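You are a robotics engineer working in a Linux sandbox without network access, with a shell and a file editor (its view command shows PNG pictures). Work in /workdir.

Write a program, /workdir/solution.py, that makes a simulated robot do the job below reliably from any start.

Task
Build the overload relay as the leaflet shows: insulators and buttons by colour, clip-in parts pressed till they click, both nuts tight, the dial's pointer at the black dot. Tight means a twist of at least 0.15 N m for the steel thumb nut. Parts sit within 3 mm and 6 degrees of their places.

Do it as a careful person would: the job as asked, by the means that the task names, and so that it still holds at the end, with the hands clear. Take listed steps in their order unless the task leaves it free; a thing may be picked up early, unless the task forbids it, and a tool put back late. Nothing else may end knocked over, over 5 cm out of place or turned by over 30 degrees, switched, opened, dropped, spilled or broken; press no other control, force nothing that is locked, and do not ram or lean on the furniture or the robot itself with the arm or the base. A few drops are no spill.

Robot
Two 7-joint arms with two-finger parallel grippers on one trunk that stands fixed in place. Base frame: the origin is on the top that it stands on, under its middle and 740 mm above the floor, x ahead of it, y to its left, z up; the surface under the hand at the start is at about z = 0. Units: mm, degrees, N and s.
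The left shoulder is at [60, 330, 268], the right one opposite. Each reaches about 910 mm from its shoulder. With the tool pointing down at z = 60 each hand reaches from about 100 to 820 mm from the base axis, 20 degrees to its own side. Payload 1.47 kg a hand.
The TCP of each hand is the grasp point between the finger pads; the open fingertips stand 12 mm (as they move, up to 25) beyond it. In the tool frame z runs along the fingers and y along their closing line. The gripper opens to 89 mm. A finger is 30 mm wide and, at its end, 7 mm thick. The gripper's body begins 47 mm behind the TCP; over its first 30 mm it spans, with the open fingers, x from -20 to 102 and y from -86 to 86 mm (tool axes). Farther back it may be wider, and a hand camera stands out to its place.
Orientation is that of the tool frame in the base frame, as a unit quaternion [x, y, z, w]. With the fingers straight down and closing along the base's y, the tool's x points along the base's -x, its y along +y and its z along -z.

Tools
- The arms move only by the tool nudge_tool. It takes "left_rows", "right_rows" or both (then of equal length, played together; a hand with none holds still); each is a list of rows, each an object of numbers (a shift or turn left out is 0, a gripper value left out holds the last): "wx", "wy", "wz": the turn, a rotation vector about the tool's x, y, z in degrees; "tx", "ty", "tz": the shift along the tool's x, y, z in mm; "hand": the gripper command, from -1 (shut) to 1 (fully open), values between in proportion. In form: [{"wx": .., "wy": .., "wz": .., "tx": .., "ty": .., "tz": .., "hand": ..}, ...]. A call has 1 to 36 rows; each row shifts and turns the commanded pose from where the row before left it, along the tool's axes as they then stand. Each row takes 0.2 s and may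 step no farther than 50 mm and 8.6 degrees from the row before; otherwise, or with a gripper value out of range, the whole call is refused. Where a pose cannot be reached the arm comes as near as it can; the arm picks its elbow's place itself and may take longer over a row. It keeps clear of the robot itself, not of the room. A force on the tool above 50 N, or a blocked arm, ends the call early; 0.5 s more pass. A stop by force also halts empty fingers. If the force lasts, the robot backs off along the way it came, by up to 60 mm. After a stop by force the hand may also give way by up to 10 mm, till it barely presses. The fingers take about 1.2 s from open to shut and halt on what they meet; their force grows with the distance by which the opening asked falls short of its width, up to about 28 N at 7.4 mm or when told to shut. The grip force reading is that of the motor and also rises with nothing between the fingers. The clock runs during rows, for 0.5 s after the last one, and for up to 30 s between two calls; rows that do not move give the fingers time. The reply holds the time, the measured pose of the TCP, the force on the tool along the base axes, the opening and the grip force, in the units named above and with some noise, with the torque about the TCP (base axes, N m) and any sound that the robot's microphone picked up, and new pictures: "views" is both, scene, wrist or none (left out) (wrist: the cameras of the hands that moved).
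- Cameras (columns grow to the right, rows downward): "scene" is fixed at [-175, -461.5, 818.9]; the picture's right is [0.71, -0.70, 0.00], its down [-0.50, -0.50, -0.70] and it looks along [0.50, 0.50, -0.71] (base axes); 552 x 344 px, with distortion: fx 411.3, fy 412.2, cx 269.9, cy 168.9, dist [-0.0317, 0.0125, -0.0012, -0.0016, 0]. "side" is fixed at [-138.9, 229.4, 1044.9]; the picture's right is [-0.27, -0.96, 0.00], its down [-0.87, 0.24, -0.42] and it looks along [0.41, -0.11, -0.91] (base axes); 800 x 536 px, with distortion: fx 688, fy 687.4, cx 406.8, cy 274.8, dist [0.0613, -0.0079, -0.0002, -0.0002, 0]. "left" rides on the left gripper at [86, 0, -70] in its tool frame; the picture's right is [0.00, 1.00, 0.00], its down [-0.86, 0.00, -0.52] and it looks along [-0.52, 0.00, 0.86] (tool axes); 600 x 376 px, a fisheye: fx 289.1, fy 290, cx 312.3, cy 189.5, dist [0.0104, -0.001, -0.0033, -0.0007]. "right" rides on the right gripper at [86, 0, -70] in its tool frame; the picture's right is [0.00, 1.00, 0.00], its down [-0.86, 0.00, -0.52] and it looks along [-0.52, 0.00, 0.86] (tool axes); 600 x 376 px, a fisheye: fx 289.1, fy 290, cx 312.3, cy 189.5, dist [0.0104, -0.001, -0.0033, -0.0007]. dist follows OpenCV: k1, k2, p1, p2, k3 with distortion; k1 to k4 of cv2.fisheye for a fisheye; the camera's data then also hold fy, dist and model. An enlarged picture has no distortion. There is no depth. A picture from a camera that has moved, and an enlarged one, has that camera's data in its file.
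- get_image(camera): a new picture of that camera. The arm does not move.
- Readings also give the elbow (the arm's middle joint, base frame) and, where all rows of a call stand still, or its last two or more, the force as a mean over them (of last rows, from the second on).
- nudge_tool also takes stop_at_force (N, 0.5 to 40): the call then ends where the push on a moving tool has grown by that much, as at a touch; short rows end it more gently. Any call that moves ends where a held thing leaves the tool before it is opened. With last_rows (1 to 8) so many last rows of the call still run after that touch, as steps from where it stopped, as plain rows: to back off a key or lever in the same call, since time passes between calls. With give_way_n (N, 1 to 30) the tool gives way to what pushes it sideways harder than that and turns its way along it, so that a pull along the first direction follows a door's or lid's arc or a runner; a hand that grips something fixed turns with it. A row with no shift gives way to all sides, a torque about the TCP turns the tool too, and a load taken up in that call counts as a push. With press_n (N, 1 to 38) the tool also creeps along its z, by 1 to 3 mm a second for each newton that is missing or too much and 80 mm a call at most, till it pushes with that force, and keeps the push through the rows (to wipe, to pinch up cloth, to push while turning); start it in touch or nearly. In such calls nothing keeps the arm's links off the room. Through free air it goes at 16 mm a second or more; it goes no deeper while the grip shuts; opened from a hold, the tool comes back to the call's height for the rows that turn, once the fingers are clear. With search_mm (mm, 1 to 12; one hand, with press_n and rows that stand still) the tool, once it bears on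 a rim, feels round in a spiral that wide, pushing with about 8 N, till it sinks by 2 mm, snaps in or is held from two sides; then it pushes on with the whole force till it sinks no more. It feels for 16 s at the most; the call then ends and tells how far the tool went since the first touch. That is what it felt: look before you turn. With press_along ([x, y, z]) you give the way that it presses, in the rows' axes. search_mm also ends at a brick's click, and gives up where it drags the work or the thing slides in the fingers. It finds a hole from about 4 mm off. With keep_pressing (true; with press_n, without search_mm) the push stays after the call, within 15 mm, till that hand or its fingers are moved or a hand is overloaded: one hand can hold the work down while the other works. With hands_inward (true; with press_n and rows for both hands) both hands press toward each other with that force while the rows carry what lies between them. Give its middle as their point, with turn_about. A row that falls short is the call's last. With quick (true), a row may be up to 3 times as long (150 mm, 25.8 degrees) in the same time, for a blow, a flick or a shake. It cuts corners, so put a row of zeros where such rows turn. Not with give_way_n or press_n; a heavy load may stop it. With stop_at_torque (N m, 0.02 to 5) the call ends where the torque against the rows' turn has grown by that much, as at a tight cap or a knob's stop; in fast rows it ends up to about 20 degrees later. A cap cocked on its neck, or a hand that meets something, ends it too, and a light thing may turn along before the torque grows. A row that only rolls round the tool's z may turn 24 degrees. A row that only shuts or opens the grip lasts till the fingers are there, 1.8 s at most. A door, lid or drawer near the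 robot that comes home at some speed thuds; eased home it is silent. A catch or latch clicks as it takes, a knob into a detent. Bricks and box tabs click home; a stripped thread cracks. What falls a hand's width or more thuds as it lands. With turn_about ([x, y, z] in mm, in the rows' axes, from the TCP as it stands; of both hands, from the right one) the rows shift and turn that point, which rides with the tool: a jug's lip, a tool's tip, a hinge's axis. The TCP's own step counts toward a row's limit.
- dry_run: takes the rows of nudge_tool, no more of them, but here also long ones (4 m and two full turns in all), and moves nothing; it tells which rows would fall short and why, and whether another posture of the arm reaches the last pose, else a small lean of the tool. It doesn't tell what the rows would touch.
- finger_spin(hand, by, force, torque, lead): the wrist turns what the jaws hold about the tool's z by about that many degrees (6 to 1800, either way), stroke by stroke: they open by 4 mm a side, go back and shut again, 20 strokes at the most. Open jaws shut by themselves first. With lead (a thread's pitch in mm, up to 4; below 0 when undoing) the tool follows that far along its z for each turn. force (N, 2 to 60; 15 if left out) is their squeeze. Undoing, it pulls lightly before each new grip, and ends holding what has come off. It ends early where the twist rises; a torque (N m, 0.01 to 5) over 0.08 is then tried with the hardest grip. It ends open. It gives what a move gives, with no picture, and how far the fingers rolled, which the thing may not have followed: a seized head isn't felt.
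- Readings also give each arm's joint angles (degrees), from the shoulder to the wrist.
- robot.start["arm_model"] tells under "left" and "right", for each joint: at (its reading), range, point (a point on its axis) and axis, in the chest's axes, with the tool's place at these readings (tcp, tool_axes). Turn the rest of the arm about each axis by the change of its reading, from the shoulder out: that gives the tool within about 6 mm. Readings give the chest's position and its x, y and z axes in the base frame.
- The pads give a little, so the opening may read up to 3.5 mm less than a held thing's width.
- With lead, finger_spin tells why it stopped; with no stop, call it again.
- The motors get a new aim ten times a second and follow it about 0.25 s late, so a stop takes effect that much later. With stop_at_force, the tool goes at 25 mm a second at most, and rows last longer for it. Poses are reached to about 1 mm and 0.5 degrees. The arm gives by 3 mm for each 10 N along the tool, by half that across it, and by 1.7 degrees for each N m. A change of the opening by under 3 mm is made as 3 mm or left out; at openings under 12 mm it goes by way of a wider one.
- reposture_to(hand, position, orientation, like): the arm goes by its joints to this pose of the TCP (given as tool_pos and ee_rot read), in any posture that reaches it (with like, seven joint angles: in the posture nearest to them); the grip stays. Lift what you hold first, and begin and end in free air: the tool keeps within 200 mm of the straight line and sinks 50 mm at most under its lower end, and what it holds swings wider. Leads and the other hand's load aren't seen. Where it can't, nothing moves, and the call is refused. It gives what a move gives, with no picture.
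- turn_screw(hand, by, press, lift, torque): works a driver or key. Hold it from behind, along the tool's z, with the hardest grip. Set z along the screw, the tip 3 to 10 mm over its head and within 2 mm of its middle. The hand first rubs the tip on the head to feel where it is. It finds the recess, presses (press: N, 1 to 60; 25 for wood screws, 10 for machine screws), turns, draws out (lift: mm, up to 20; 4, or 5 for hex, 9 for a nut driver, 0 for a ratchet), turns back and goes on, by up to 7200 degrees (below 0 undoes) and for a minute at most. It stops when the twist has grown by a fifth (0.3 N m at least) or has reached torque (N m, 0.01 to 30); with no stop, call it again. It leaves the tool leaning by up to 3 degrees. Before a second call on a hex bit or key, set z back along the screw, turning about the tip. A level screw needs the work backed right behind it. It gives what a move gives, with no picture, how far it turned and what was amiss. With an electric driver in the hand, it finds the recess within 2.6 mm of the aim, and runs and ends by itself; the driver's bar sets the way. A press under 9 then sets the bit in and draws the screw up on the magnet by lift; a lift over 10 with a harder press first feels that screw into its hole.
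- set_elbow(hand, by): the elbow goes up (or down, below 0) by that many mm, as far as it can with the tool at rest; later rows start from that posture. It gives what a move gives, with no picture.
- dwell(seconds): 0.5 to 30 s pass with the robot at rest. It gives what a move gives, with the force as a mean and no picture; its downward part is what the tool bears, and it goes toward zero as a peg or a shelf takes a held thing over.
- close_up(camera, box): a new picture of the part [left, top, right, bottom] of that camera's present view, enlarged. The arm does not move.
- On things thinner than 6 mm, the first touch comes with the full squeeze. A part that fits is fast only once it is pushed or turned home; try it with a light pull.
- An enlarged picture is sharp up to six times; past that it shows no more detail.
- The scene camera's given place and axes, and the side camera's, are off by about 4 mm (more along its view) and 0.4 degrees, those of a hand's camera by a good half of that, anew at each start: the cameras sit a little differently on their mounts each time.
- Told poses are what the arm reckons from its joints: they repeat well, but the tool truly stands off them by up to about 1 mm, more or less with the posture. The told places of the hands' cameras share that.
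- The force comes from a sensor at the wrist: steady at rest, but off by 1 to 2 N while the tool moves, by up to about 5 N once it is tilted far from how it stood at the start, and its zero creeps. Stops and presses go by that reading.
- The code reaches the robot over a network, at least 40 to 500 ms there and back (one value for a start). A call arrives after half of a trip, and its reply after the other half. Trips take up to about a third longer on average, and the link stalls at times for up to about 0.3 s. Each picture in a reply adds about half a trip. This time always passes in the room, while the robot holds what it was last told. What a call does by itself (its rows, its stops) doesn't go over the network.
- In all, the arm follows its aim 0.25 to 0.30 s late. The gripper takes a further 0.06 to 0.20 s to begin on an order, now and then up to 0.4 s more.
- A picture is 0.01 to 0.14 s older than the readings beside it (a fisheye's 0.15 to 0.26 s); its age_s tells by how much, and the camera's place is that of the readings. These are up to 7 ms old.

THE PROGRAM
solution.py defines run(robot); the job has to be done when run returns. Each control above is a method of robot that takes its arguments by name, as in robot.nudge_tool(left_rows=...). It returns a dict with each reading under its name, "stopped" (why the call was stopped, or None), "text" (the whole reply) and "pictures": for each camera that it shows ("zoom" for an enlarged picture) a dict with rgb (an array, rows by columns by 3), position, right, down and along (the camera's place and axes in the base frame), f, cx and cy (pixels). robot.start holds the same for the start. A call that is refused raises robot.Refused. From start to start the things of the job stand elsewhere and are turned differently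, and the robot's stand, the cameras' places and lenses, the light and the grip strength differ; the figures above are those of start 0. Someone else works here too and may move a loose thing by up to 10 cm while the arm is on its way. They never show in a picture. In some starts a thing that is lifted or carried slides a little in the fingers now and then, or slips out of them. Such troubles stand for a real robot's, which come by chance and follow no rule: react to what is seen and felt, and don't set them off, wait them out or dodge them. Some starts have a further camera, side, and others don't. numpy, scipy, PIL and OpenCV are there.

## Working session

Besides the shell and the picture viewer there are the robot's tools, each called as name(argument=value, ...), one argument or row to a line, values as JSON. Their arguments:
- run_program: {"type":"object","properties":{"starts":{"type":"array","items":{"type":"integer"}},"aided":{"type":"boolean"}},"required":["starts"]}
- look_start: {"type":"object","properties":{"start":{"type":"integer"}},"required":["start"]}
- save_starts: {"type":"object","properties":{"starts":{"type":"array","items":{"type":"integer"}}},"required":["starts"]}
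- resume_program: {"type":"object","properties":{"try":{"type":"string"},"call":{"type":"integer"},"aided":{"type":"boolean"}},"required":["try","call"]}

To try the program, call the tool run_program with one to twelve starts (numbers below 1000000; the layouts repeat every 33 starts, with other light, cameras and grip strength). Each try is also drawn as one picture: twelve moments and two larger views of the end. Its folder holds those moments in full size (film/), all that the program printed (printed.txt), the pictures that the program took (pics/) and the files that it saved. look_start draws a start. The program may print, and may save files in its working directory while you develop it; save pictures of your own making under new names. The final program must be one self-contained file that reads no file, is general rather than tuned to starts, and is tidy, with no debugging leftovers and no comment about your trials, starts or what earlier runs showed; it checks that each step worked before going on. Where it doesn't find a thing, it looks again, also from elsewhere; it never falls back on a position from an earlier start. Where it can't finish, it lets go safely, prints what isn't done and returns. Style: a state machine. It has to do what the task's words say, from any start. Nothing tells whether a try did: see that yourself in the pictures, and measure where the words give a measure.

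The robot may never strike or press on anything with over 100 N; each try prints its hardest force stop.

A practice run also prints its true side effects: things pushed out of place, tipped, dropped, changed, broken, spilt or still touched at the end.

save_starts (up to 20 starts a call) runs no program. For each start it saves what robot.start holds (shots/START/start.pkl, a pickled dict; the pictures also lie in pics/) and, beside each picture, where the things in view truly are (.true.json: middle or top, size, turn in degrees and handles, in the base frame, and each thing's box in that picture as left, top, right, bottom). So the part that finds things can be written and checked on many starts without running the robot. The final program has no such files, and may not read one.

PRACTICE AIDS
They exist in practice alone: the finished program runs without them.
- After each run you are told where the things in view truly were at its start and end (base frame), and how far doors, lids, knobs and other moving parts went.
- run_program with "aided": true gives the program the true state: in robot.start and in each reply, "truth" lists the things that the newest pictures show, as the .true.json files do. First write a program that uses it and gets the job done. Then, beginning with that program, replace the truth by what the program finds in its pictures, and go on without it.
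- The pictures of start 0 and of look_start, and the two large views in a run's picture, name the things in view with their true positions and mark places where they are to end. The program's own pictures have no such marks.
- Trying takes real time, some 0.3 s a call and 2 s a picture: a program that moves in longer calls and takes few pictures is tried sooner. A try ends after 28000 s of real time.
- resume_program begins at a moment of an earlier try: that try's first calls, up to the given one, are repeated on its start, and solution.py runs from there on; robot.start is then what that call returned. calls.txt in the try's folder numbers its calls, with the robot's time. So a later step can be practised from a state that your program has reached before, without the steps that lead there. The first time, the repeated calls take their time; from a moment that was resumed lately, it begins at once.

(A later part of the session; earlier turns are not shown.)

```bash
cd /workdir && ls -la . src dev runs && wc -l src/*
```

```text
.:
total 52
drwxr-xr-x  8 agent agent  4096 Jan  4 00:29 .
drwxr-xr-x 22 root  root   4096 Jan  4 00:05 ..
drwxr-xr-x  2 agent agent  4096 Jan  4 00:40 dev
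drwxr-xr-x  2 agent agent  4096 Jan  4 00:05 pics
drwxr-xr-x  6 agent agent  4096 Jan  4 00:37 runs
drwxr-xr-x 42 agent agent  4096 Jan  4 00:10 shots
-rw-r--r--  1 agent agent 13008 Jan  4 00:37 solution.py
drwxr-xr-x  2 agent agent  4096 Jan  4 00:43 src
drwxr-xr-x  3 agent agent  4096 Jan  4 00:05 start0

dev:
total 76
drwxr-xr-x 2 agent agent 4096 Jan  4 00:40 .
drwxr-xr-x 8 agent agent 4096 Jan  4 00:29 ..
-rw-r--r-- 1 agent agent 3260 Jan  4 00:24 base.py
-rw-r--r-- 1 agent agent  623 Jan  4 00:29 cal0.pkl
-rw-r--r-- 1 agent agent  455 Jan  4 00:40 cal1.pkl
-rw-r--r-- 1 agent agent  632 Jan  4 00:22 e1.py
-rw-r--r-- 1 agent agent 1841 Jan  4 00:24 e2.py
-rw-r--r-- 1 agent agent 3069 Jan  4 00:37 e3.py
-rw-r--r-- 1 agent agent  493 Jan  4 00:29 t1.py
-rw-r--r-- 1 agent agent 1252 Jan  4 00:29 t2.py
-rw-r--r-- 1 agent agent 1745 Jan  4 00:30 t3.py
-rw-r--r-- 1 agent agent  765 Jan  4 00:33 t4.py
-rw-r--r-- 1 agent agent 2439 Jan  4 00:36 t5.py
-rw-r--r-- 1 agent agent 1532 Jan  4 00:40 t6.py
-rw-r--r-- 1 agent agent 1915 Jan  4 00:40 t7.py
-rw-r--r-- 1 agent agent  679 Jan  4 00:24 tools.py
-rw-r--r-- 1 agent agent 2937 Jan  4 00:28 tri.py
-rw-r--r-- 1 agent agent  352 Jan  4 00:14 truth.py
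-rw-r--r-- 1 agent agent 3256 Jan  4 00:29 vt.py

runs:
total 24
drwxr-xr-x 6 agent agent 4096 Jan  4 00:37 .
drwxr-xr-x 8 agent agent 4096 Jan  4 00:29 ..
drwxr-xr-x 3 agent agent 4096 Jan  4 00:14 003_start1
drwxr-xr-x 4 agent agent 4096 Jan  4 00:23 004_start0
drwxr-xr-x 4 agent agent 4096 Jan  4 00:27 005_start0
drwxr-xr-x 4 agent agent 4096 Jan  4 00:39 006_start1

src:
total 64
drwxr-xr-x 2 agent agent 4096 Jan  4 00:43 .
drwxr-xr-x 8 agent agent 4096 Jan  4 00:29 ..
-rw-r--r-- 1 agent agent 2085 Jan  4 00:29 s1_geom.py
-rw-r--r-- 1 agent agent 6985 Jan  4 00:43 s2_shape.py
-rw-r--r-- 1 agent agent 5979 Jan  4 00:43 s3_models.py
-rw-r--r-- 1 agent agent 6176 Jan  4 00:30 s4_vision.py
-rw-r--r-- 1 agent agent 4770 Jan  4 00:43 s6_arm.py
-rw-r--r-- 1 agent agent 8765 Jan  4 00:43 s7_plan.py
-rw-r--r-- 1 agent agent 6985 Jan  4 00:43 s8_rig.py
   84 src/s1_geom.py
  134 src/s2_shape.py
   95 src/s3_models.py
  120 src/s4_vision.py
   81 src/s6_arm.py
  172 src/s7_plan.py
  143 src/s8_rig.py
  829 total
```

```bash
cd /workdir && cat src/s1_geom.py src/s2_shape.py src/s3_models.py
```

```text
"""Builds the overload relay of the leaflet with two arms.

The hand cameras are calibrated on the fixture, the parts are found by fitting their
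shapes to the pictures, and a state machine takes each part from the table to its seat.
"""
import itertools

import cv2
import numpy as np
from scipy.spatial.transform import Rotation

HANDS = ("left", "right")
X, Y, Z = np.eye(3)


# ---------------------------------------------------------------------------------------
# Geometry. A pose is a 4 x 4 matrix; lengths are in mm and angles in degrees.
# ---------------------------------------------------------------------------------------

def unit(v):
    v = np.asarray(v, float)
    return v / np.maximum(np.linalg.norm(v, axis=-1, keepdims=True), 1e-12)


def dots(a, b):
    return np.einsum("...i,...i->...", a, b)


def wrap(angle):
    return (angle + 180.0) % 360.0 - 180.0


def shift(x=0.0, y=0.0, z=0.0):
    pose = np.eye(4)
    pose[:3, 3] = x, y, z
    return pose


def turn(x=0.0, y=0.0, z=0.0):
    """The pose that turns by a rotation vector."""
    pose = np.eye(4)
    pose[:3, :3] = cv2.Rodrigues(np.radians([x, y, z]))[0]
    return pose


def step(six):
    return shift(*six[:3]) @ turn(*six[3:])


def inverse(pose):
    out = np.eye(4)
    out[:3, :3] = pose[:3, :3].T
    out[:3, 3] = -pose[:3, :3].T @ pose[:3, 3]
    return out


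def apply(pose, points):
    return np.asarray(points, float) @ pose[:3, :3].T + pose[:3, 3]


def turn_of(pose):
    return Rotation.from_matrix(pose[:3, :3]).as_rotvec(degrees=True)


def apart(a, b):
    """The distance and the angle between two poses."""
    cosine = (np.sum(a[:3, :3] * b[:3, :3]) - 1) / 2
    return np.linalg.norm(a[:3, 3] - b[:3, 3]), np.degrees(np.arccos(np.clip(cosine, -1, 1)))


def between(a, b, share):
    pose = a @ turn(*(share * turn_of(inverse(a) @ b)))
    pose[:3, 3] = a[:3, 3] + share * (b[:3, 3] - a[:3, 3])
    return pose


def heading(v):
    return np.degrees(np.arctan2(v[1], v[0]))


def angle_between(a, b):
    return np.degrees(np.arccos(np.clip(unit(a) @ unit(b), -1, 1)))


# ---------------------------------------------------------------------------------------
# Shapes: boxes and cylinders, with the edges that a camera sees of them
# ---------------------------------------------------------------------------------------

class Solid:
    """A box or an upright cylinder with rounded edges. Of no height, it is a mark on a face."""

    def __init__(self, is_round, size, heights, at, colour, rounding, edges):
        self.is_round, self.colour, self.rounding, self.edges = is_round, colour, rounding, edges
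        self.centre = np.array([*at, np.mean(heights)], float)
        self.half = np.array([*size, heights[1] - heights[0]], float) / 2
        self.is_mark = self.half[2] == 0

    def edge_samples(self, spacing):
        """Rows of point, tangent and the two normals that meet there, on the unrounded core."""
        half = np.maximum(self.half - self.rounding, 0)
        ends = (1,) if self.is_mark else (1, -1)
        rows = []

        def along(length):
            count = max(2, int(round(2 * length / spacing)))
            return (np.arange(count) + 0.5) / count * 2 * length - length

        if self.is_round:
            count = max(10, int(2 * np.pi * half[0] / spacing))
            for end, angle in itertools.product(ends, (np.arange(count) + 0.5) * 2 * np.pi / count):
                out = np.array([np.cos(angle), np.sin(angle), 0])
                if ("t" if end > 0 else "b") in self.edges:
                    rows.append((out * half[0] + end * half[2] * Z, np.cross(Z, out), end * Z, out))
            if "s" in self.edges and not self.is_mark:
                rows += [(z * Z, side * Z, 0 * Z, 0 * Z) for z in along(half[2]) for side in (1, -1)]
        else:
            for end, side, (a, b) in itertools.product(ends, (1, -1), ((X, Y), (Y, X))):
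                if ("t" if end > 0 else "b") in self.edges:
                    rows += [(s * a + half * (side * b + end * Z), a, end * Z, side * b) for s in along(half @ a)]
            if "s" in self.edges and not self.is_mark:
                for i, j in itertools.product((1, -1), (1, -1)):
                    rows += [(half * (i, j, 0) + z * Z, Z, i * X, j * Y) for z in along(half[2])]
        rows = np.array(rows, float).reshape(-1, 4, 3)
        rows[:, 0] += self.centre
        return rows

    def entry(self, eye, rays, shrink=0.0):
        """Where each ray from the eye enters the solid, in lengths of the ray; inf if it misses."""
        start, half = eye - self.centre, np.maximum(self.half - shrink, 0.01)
        rays = np.where(np.abs(rays) < 1e-9, 1e-9, rays)
        low, high = (-half - start) / rays, (half - start) / rays
        near, far = np.minimum(low, high), np.maximum(low, high)
        if self.is_round:
            a = rays[:, 0] ** 2 + rays[:, 1] ** 2
            b = rays[:, :2] @ start[:2]
            square = b * b - a * (start[:2] @ start[:2] - half[0] ** 2)
            root = np.sqrt(np.maximum(square, 0))
            near, far = np.maximum((-b - root) / a, near[:, 2]), np.minimum((-b + root) / a, far[:, 2])
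        else:
            near, far = near.max(1), far.min(1)
        return np.where((near < far) & (far > 0), near, np.inf)

    def distance(self, points):
        """How far points lie outside the solid (below 0: inside)."""
        q = np.abs(points - self.centre)
        if self.is_round:
            q = np.stack([np.hypot(q[..., 0], q[..., 1]), q[..., 2]], -1) - self.half[1:]
        else:
            q = q - self.half
        return np.linalg.norm(np.maximum(q, 0), axis=-1) + np.minimum(q.max(-1), 0)


def box(width, depth, z0, z1, colour=None, at=(0, 0), rounding=0.0, edges="tbs"):
    """edges tells which are looked for in pictures: those of the top, the bottom, the sides."""
    return Solid(False, (width, depth), (z0, z1), at, colour, rounding, edges)


def cylinder(diameter, z0, z1, colour=None, at=(0, 0), rounding=0.0, edges="tbs"):
    return Solid(True, (diameter, diameter), (z0, z1), at, colour, rounding, edges)


class Shape:
    """Solids joined to one thing; leeway is how much more room than its size it is given."""

    def __init__(self, solids, spacing=2.0, leeway=0.0):
        self.solids, self.leeway = solids, leeway
        self.bodies = [s for s in solids if not s.is_mark]
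        samples = [s.edge_samples(spacing) for s in solids]
        self.owner = np.concatenate([np.full(len(rows), k) for k, rows in enumerate(samples)]).astype(int)
        self.point, self.tangent, self.first, self.second = np.concatenate(samples).transpose(1, 0, 2)
        self.is_flank = ~self.first.any(1)
        self.is_mark = np.array([s.is_mark for s in solids])[self.owner]
        self.radius = np.where(self.is_flank, np.array([s.half[0] for s in solids])[self.owner],
                               np.array([s.rounding for s in solids])[self.owner])
        self.low = np.min([s.centre - s.half for s in solids], 0)
        self.high = np.max([s.centre + s.half for s in solids], 0)
        self.centre = (self.low + self.high) / 2
        self.reach = np.linalg.norm(self.high - self.low) / 2

    def outline(self, eye):
        """The edge points that face an eye, and their numbers."""
        sight = unit(self.point - eye)
        facing = -np.stack([dots(self.first, sight), dots(self.second, sight)])
        across = unit(np.cross(self.tangent, sight))
        middle = unit(self.first + self.second)
        across[dots(across, middle) < 0] *= -1
        rim = (facing.max(0) > 0) & (facing.min(0) < 0.02)
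        crease = (facing.min(0) > 0.15) & (self.radius < 0.45)
        keep = np.where(self.is_mark, facing[0] > 0.2, rim | crease | self.is_flank)
        keep &= np.abs(dots(self.tangent, sight)) < 0.95
        points = self.point + self.radius[:, None] * np.where(crease[:, None], middle, across)
        return points[keep], np.flatnonzero(keep)

    def hides(self, eye, points, grow=0.0):
        rays = points - eye
        hidden = np.zeros(len(points), bool)
        for solid in self.bodies:
            hidden |= solid.entry(eye, rays, 0.1 + 0.45 * solid.rounding - grow) < 1
        return hidden

    def distance(self, points):
        return np.min([s.distance(points) for s in self.bodies], 0)

    def lowest(self, pose):
        """The height of its lowest point."""
        up = pose[2, :3]
        depths = [s.half[0] * np.hypot(*up[:2]) + s.half[2] * abs(up[2]) if s.is_round else s.half @ np.abs(up)
                  for s in self.bodies]
        return pose[2, 3] + min(s.centre @ up - depth for s, depth in zip(self.bodies, depths))

    def balls(self):
        """Rows of centre and radius that roughly fill its bounding box."""
        radius = max(5.0, np.min(self.high - self.low) / 2)
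        inner = np.maximum((self.high - self.low) / 2 - 0.7 * radius, 0)
        axes = [np.linspace(-h, h, int(1.5 * h / radius) + 2) for h in inner]
        return np.array([(*(self.centre + p), radius) for p in itertools.product(*axes)])


# ---------------------------------------------------------------------------------------
# The bench and the parts. The bench frame lies on the table under the fixture's middle,
# x to the right, y toward the wall. A part's frame lies under its middle, as it is built in.
# ---------------------------------------------------------------------------------------

SIDES = (-1, 1)
POLES = (-40.0, 0.0, 40.0)
PHASES = ("red", "yellow", "blue")
STEMS = (-26.0, -3.0, 24.0)
STUDS = (-55.0, 55.0)
PIN_ROW, HEATER_ROW, STUD_ROW = -43.0, -6.5, 34.0
FLOOR = 15.0
TABLE_LOW, TABLE_HIGH = np.array([-615, -385]), np.array([615, 425])


def plate(width, depth, height):
    corners = [(i * (width / 2 - 7), j * (depth / 2 - 7)) for i in SIDES for j in SIDES]
    return ([box(width, depth, 0, height, "cream", rounding=1.0)]
            + [cylinder(7.5, height + 0.2, height + 0.2, "grey", at) for at in corners])


FIXTURE = Shape(
    plate(184, 156, 10)
    + [box(145, 121, 10, 15, "cream", edges=""), box(132, 108, 10, 15.2, "black", edges=""),
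       box(132, 84, 10, 36, "black", (0, 12), 0.8, "t")]
    + [cylinder(16, 15, 27.2, "black", (u, PIN_ROW), 0.8, "ts") for u in POLES]
    + [cylinder(10.8, 27.3, 27.3, "black", (u, PIN_ROW)) for u in POLES]
    + [box(8, 18, 15.4, 15.4, colour, (u + 14, PIN_ROW)) for u, colour in zip(POLES, PHASES)]
    + [cylinder(11, 15, 62, "black", (u, STUD_ROW), 0.5, "ts") for u in STUDS]
    + [cylinder(6, 62, 74.7, "grey", (u, STUD_ROW), 1.0, "ts") for u in STUDS], 3.0)
PIN_STAND = Shape(plate(136, 76, 8)
                  + [cylinder(16, 8, 20, "cream", (u, 20), 0.5, "ts") for u in (-44, 0, 44)]
                  + [cylinder(7.5, 8, 18, "cream", (u, -20), 0.5, "ts") for u in (-44, 0, 44)], 3.0)
BARRIER_STAND = Shape(plate(96, 68, 8) + [box(10, 30, 8, 16, "cream", (u, 0), edges="") for u in (-22, 22)], 3.0)
PIN_STAND_AT, BARRIER_STAND_AT = shift(195, -58), shift(-290, 83)
LEAFLET = Shape([box(420, 300, -3, 0, "white", (0, 150), edges="t")], 12.0, leeway=6)
LEAFLET_LEAN = shift(z=2) @ turn(x=60)
LEAFLET_PROP = Shape([box(420, 160, 0, 6, "white", (0, 80), edges=""), box(420, 90, 0, 110, "white", (0, 110), edges="")], leeway=4)
ARM_FOOT = Shape([box(160, 130, 0, 8, "black", (-12, 0), edges=""), cylinder(128, 0, 22, "white", edges=""),
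                  box(60, 60, 0, 65, "white", (-70, 0), edges="")])
MAST_FOOT = Shape([cylinder(112, 0, 105, "black", edges=""), box(165, 62, 100, 122, "black", (-12, 0), edges="")], leeway=8)
MAST = Shape([cylinder(44, 0, 900, "black", edges="")], leeway=10)
MAST_AT = shift(3, 0, 110) @ turn(y=-14)

BARRIER = Shape([box(3, 40, 0, 34, "rust", rounding=0.6)], 1.5)
HEATER = Shape([box(24, 20, 0, 10, "white", rounding=1.0), box(6.0, 16, 10, 35, "copper", rounding=0.5, edges="t"),
                box(1.6, 12, 35, 42.5, "steel", edges="s"), box(1.6, 9, 42.5, 44, "steel", edges="t")]
               + [box(6.8, 16.8, z - 0.8, z + 0.8, "copper", rounding=0.3) for z in 12.7 + 3.22 * np.arange(7)]
               + [cylinder(4.8, 10.2, 10.2, "yellow", (8 * i, 0)) for i in SIDES], 1.5)
TRIP_BAR = Shape([box(104, 20, 0, 8, "white")] + [box(4, 13.2, 8, 8, "black", (u, 0)) for u in POLES])
BLOCK = Shape([box(72, 24, 0, 36, "grey", rounding=1.0), box(4, 8, 0, 14, "grey", (38, 0))]
              + [cylinder(6, 36, 59, colour, (u, 0), 0.5, "ts") for u, colour in zip(STEMS, ("red", "blue", "yellow"))])
PIN = Shape([cylinder(8, 0, 14, "copper", rounding=1.5, edges="bs"), cylinder(13, 14, 20, "copper", rounding=0.2),
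             cylinder(8, 20, 53.7, "copper", rounding=1.5, edges="ts")], 1.0)
COVER = Shape([box(132, 84, 0, 29, "grey", edges="tb"), box(78, 26, 29, 39, "grey", (3, -15), 1.0, "ts"),
               box(71.3, 20, 39.2, 39.2, "white", (3, -15)), cylinder(4.4, 29.1, 29.1, "black", (24, 37.5))]
              + [cylinder(7.2, 29, 29, "black", (u, 22)) for u in STUDS]
              + [cylinder(9, 29, 29, "black", (u, 22)) for u in STEMS])
NUT = Shape([cylinder(21.3, 2, 12, "grey"), cylinder(12, 0, 2, "grey", edges=""), cylinder(8.15, 12, 12, "black")], 1.0)
INSULATOR = Shape([cylinder(12.6, 0, 24, "blue", rounding=0.3), cylinder(10.2, 24, 24, "black")], 1.0)
BUTTON = Shape([cylinder(15, 0, 15, "red", rounding=1.0)], 1.0)
DIAL = Shape([cylinder(21.5, 0, 15, "white"), cylinder(19.6, 15, 16, "white", edges="t"), box(1.8, 8.5, 16.3, 16.3, "black", (0, 5.3))], 1.0)


def fingertip(gap):
    """How far the fingertips stand beyond the TCP at an opening."""
    return np.sqrt(53 ** 2 - (gap / 2 - 9.5) ** 2) - 28


def hand_shape(gap):
    """What of the hand can hide something from its own camera."""
    tip = fingertip(gap)
    solids = [box(60, 104, -150, -47, at=(5, 0), edges="")]
    for side in SIDES:
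        solids += [box(32, 6.5, tip - 42, tip, at=(0, side * (gap / 2 + 3.25)), edges=""),
                   box(24, 12.5, tip - 42, tip - 10, at=(0, side * (gap / 2 + 6.25)), edges=""),
                   box(32, 20, tip - 80, tip - 39, at=(0, side * (gap / 2 + 10)), edges=""),
                   box(22, 52, tip - 90, tip - 48, at=(0, side * (gap / 2 + 26)), edges="")]
    return Shape(solids)


def hand_balls(gap):
    """Rows of centre and radius that fill the hand, in the tool frame."""
    tip, half = fingertip(gap), gap / 2
    finger = ([(x, half + 3, tip - z, 3) for x in np.linspace(-13, 13, 7) for z in (3, 8)]
              + [(x, half + 6.3, tip - z, 6.3) for x in (-10, 0, 10) for z in (15, 22, 29, 36)]
              + [(x, half + 10.5, tip - 46, 8) for x in (-8, 8)]
              + [(0, half + 25, tip - 60, 11), (0, half + 38, tip - 75, 15)])
    body = ([(x, y, -60, 13) for x in (-11, 5, 21) for y in np.linspace(-39, 39, 5)]
            + [(3, y, -85, 31) for y in (-23, 0, 23)] + [(1, y, -120, 38) for y in (-14, 14)]
            + [(-45, y, z, 16) for y in (-8, 8) for z in (-93, -110)]
            + [(92, 0, -82, 19), (72, 0, -100, 10), (55, 0, -112, 10)])
    return np.concatenate([finger, np.array(finger) * (1, -1, 1, 1), body])
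```

```bash
cd /workdir && cat src/s4_vision.py src/s6_arm.py
```

```text
# ---------------------------------------------------------------------------------------
# Pictures, and fitting shapes to their edges
# ---------------------------------------------------------------------------------------

class View:
    """A picture with its camera. A hand camera's place is corrected by its mount's error."""

    def __init__(self, picture, tool=None, gap=None, mount=None):
        self.rgb = picture["rgb"]
        self.size = np.array(self.rgb.shape[1::-1])
        self.focal = np.array([picture["f"], picture.get("fy", picture["f"])])
        self.middle = np.array([picture["cx"], picture["cy"]]) - 0.5
        self.model, self.dist = picture.get("model"), picture.get("dist")
        self.tool, self.gap = tool, gap
        self.told = shift(*picture["position"])
        axes = np.array([picture["right"], picture["down"], picture["along"]]).T
        self.told[:3, :3] = Rotation.from_matrix(axes).as_matrix()
        self.camera = self.told if mount is None else self.corrected(mount)
        self.tone = cv2.GaussianBlur(np.sqrt(self.rgb.astype(np.float32) + 12), (0, 0), 0.8)

    def corrected(self, mount):
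        axes = self.tool[:3, :3]
        camera = turn(*(axes @ mount[3:])) @ self.told
        camera[:3, 3] = self.told[:3, 3] + axes @ mount[:3]
        return camera

    @property
    def eye(self):
        return self.camera[:3, 3]

    def project(self, points, camera=None):
        v = apply(inverse(self.camera if camera is None else camera), points)
        if self.model == "fisheye":
            theta = np.arctan2(np.hypot(v[..., 0], v[..., 1]), v[..., 2])[..., None]
            square = np.minimum(theta, 1.4) ** 2
            flat = unit(v[..., :2]) * theta * np.polyval([*self.dist[::-1], 1], square)
        else:
            flat = v[..., :2] / np.maximum(v[..., 2:], 1.0)
        return flat * self.focal + self.middle

    def rays(self, pixels):
        flat = (np.asarray(pixels, float) - self.middle) / self.focal
        return np.concatenate([flat, np.ones_like(flat[..., :1])], -1) @ self.camera[:3, :3].T

    def on_level(self, pixels, height):
        rays = self.rays(pixels)
        return self.eye + rays * ((height - self.eye[2]) / np.minimum(rays[..., 2:], -1e-3))

    def inside(self, pixels, border=2):
        return np.all((pixels >= border) & (pixels <= self.size - 1 - border), -1)

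    def visible_edges(self, shape, pose, blockers=()):
        """A shape's visible edge points (its own frame), their numbers, pixels and normals."""
        eye = apply(inverse(pose), self.eye)
        points, numbers = shape.outline(eye)
        world = apply(pose, points)
        pixels = self.project(world)
        keep = self.inside(pixels, 4)
        keep[keep] = ~shape.hides(eye, points[keep])
        for other, other_pose in blockers:
            back = inverse(other_pose)
            keep[keep] = ~other.hides(apply(back, self.eye), apply(back, world[keep]), 0.7)
        ahead = self.project(apply(pose, points[keep] + 0.2 * shape.tangent[numbers[keep]]))
        normals = unit(ahead - pixels[keep])[:, ::-1] * (1, -1)
        return points[keep], numbers[keep], pixels[keep], normals

    def slopes(self, pixels, normals, span):
        """The contrast across edges, at whole pixels from -span to span along their normals."""
        offsets = np.arange(-span - 1, span + 2)
        grid = (pixels[:, None] + offsets[:, None] * normals[:, None]).astype(np.float32)
        sideways = (normals[:, None, ::-1] * (1, -1)).astype(np.float32)
        tone = sum(cv2.remap(self.tone, grid + k * sideways, None, cv2.INTER_LINEAR,
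                             borderMode=cv2.BORDER_REPLICATE) for k in (-1.5, 0, 1.5)) / 3
        return np.linalg.norm(tone[:, 2:] - tone[:, :-2], axis=2) / 2

    def nearest_edges(self, pixels, normals, span):
        """For each point: how far along its normal the picture has an edge, and how surely."""
        slope = self.slopes(pixels, normals, span + 1)
        before, here, after = slope[:, :-2], slope[:, 1:-1], slope[:, 2:]
        offsets = np.arange(-span, span + 1)
        merit = np.where((here >= before) & (here > after), here / (here + 0.35), 0)
        best = np.argmax(merit * np.exp(-0.6 * (offsets / span) ** 2), 1)
        rows = np.arange(len(best))
        a, b, c = before[rows, best], here[rows, best], after[rows, best]
        fine = np.clip(0.5 * (c - a) / np.maximum(2 * b - a - c, 1e-6), -0.5, 0.5)
        return offsets[best] + fine, np.clip((b - 0.08) / 0.2, 0, 1) * (merit[rows, best] > 0)


class Match:
    """Edge points of a shape, paired with the nearest edges of one picture."""

    def __init__(self, view, shape, pose, blockers, reach):
        self.view = view
        self.points, self.numbers, pixels, self.normals = view.visible_edges(shape, pose, blockers)
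        self.scale = view.focal[0] / np.linalg.norm(apply(pose, shape.centre) - view.eye)
        self.span = int(np.clip(np.ceil(reach * self.scale), 2, 50))
        self.offsets = self.trust = np.zeros(0)
        if len(pixels):
            self.offsets, self.trust = view.nearest_edges(pixels, self.normals, self.span)
        self.found = pixels + self.offsets[:, None] * self.normals

    def misfit(self, pose, camera=None):
        return dots(self.view.project(apply(pose, self.points), camera) - self.found, self.normals)


def robust_solve(misfit, start, spread, matches):
    """Gauss-Newton with Tukey weights; spread is how far each unknown is expected from zero."""
    trust = np.concatenate([m.trust for m in matches])
    limit = np.concatenate([np.full(len(m.trust), float(m.span)) for m in matches])
    base = misfit(start)
    slope = np.stack([(misfit(start + 0.01 * e) - base) / 0.01 for e in np.eye(len(start))], 1)
    change = np.zeros(len(start))
    for tighten in (2.0, 1.2, 0.8, 0.6, 0.6):
        ratio = (base + slope @ change) / (limit * tighten)
        weight = trust * np.maximum(1 - ratio ** 2, 0) ** 2 / (0.5 * limit) ** 2
        normal = (slope.T * weight) @ slope + np.diag(spread ** -2.0)
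        change = -np.linalg.solve(normal, (slope.T * weight) @ base + start / spread ** 2)
    return start + change


# ---------------------------------------------------------------------------------------
# The arms: kinematics and the balls that stand for their links
# ---------------------------------------------------------------------------------------

# Link, then centre and radius; of the right arm from its shoulder, with all joints at zero.
LINK_BALLS = np.array([
    (0, 0, 0, -215, 50), (0, 0, 0, -150, 48), (1, 0, 0, -88, 50), (1, 0, 0, -10, 54),
    (2, 0, 70, -5, 48), (2, 0, 85, 50, 38), (2, 0, 68, 108, 50), (2, 0, 5, 112, 52), (2, 3, 0, 185, 45),
    (3, 20, 0, 245, 44), (3, 52, 20, 293, 44),
    (4, 52, -25, 293, 46), (4, 55, -66, 297, 43), (4, 15, -80, 337, 36), (4, -27, -60, 377, 46),
    (4, -27, -5, 382, 48), (4, -24, 0, 440, 44),
    (5, -24, 0, 480, 42), (5, -25, -35, 530, 34), (5, -25, -72, 580, 30), (5, -25, -58, 636, 44),
    (6, -25, 5, 638, 50), (6, -62, 0, 636, 48), (6, -100, 0, 632, 46), (6, -100, 0, 690, 44)], float)


class Arm:
    def __init__(self, hand, start):
        model = start["arm_model"][hand]
        chest = shift(*start["chest position"])
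        chest[:3, :3] = np.array(start["chest axes"]).T
        self.low, self.high = np.array(model["range"], float).T
        self.points = apply(chest, model["point"])
        self.axes = unit(np.array(model["axis"]) @ chest[:3, :3].T)
        tool = shift(*model["tcp"])
        tool[:3, :3] = Rotation.from_matrix(np.array(model["tool_axes"]).T).as_matrix()
        to_zero = self.links(-np.array([model["at"]]))[0]
        self.tool_at_zero = to_zero[7] @ chest @ tool
        self.points = np.array([apply(t, p) for t, p in zip(to_zero, self.points)])
        self.axes = np.array([t[:3, :3] @ a for t, a in zip(to_zero, self.axes)])
        self.shoulder = self.points[0]
        self.ball_link = LINK_BALLS[:, 0].astype(int)
        self.ball_centre = self.shoulder + LINK_BALLS[:, 1:4] * (1, -1 if hand == "left" else 1, 1)

    def links(self, postures):
        """For rows of joint angles: how the base and each of the seven links have moved."""
        angle = np.radians(postures)[..., None, None]
        skew = np.cross(np.eye(3), self.axes[:, None])
        joints = np.tile(np.eye(4), (len(postures), 8, 1, 1))
        joints[:, 1:, :3, :3] += np.sin(angle) * skew + (1 - np.cos(angle)) * (skew @ skew)
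        joints[:, 1:, :3, 3] = self.points - (joints[:, 1:, :3, :3] @ self.points[..., None])[..., 0]
        for k in range(2, 8):
            joints[:, k] = joints[:, k - 1] @ joints[:, k]
        return joints

    def tools(self, postures):
        return self.links(postures)[:, 7] @ self.tool_at_zero

    def balls(self, postures):
        links = self.links(postures)[:, self.ball_link]
        centres = (links[..., :3, :3] @ self.ball_centre[..., None])[..., 0] + links[..., :3, 3]
        return np.concatenate([centres, np.broadcast_to(LINK_BALLS[:, 4:], (*centres.shape[:2], 1))], -1)

    def solve(self, goals, seeds, settle=0.0, rounds=40):
        """Postures for tool poses, and which of them reach; settle draws the elbow upright."""
        postures = np.array(seeds, float)
        for count in range(rounds):
            links = self.links(postures)
            tools = links[:, 7] @ self.tool_at_zero
            offset = (goals[..., :3, 3] - tools[:, :3, 3]) / 300
            twist = Rotation.from_matrix(goals[..., :3, :3] @ tools[:, :3, :3].transpose(0, 2, 1)).as_rotvec()
            error = np.concatenate([offset, twist], 1)
            axes = (links[:, :7, :3, :3] @ self.axes[..., None])[..., 0]
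            points = (links[:, :7, :3, :3] @ self.points[..., None])[..., 0] + links[:, :7, :3, 3]
            slope = np.concatenate([np.cross(axes, tools[:, None, :3, 3] - points) / 300, axes], 2).transpose(0, 2, 1)
            wish = np.zeros_like(postures)
            if settle and count < rounds - 6:
                wish[:, 2] = -settle * postures[:, 2]
                wish += 0.5 * (np.clip(postures, self.low + 20, self.high - 20) - postures)
                wish = np.radians(wish)
            rest = error[..., None] - slope @ wish[..., None]
            gram = slope @ slope.transpose(0, 2, 1) + (1e-4 + 0.02 * dots(error, error))[:, None, None] * np.eye(6)
            change = np.degrees(wish + (slope.transpose(0, 2, 1) @ np.linalg.solve(gram, rest))[..., 0])
            change *= np.minimum(1, 35 / np.maximum(np.abs(change).max(1, keepdims=True), 1e-9))
            postures += change
            if settle:
                postures[:, ::2] = wrap(postures[:, ::2])
                postures[:, 1::2] = np.clip(postures, self.low + 2, self.high - 2)[:, 1::2]
        within = np.all((postures > self.low + 1) & (postures < self.high - 1), 1)
        return postures, within & (np.linalg.norm(error, axis=1) < 2e-3)
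```

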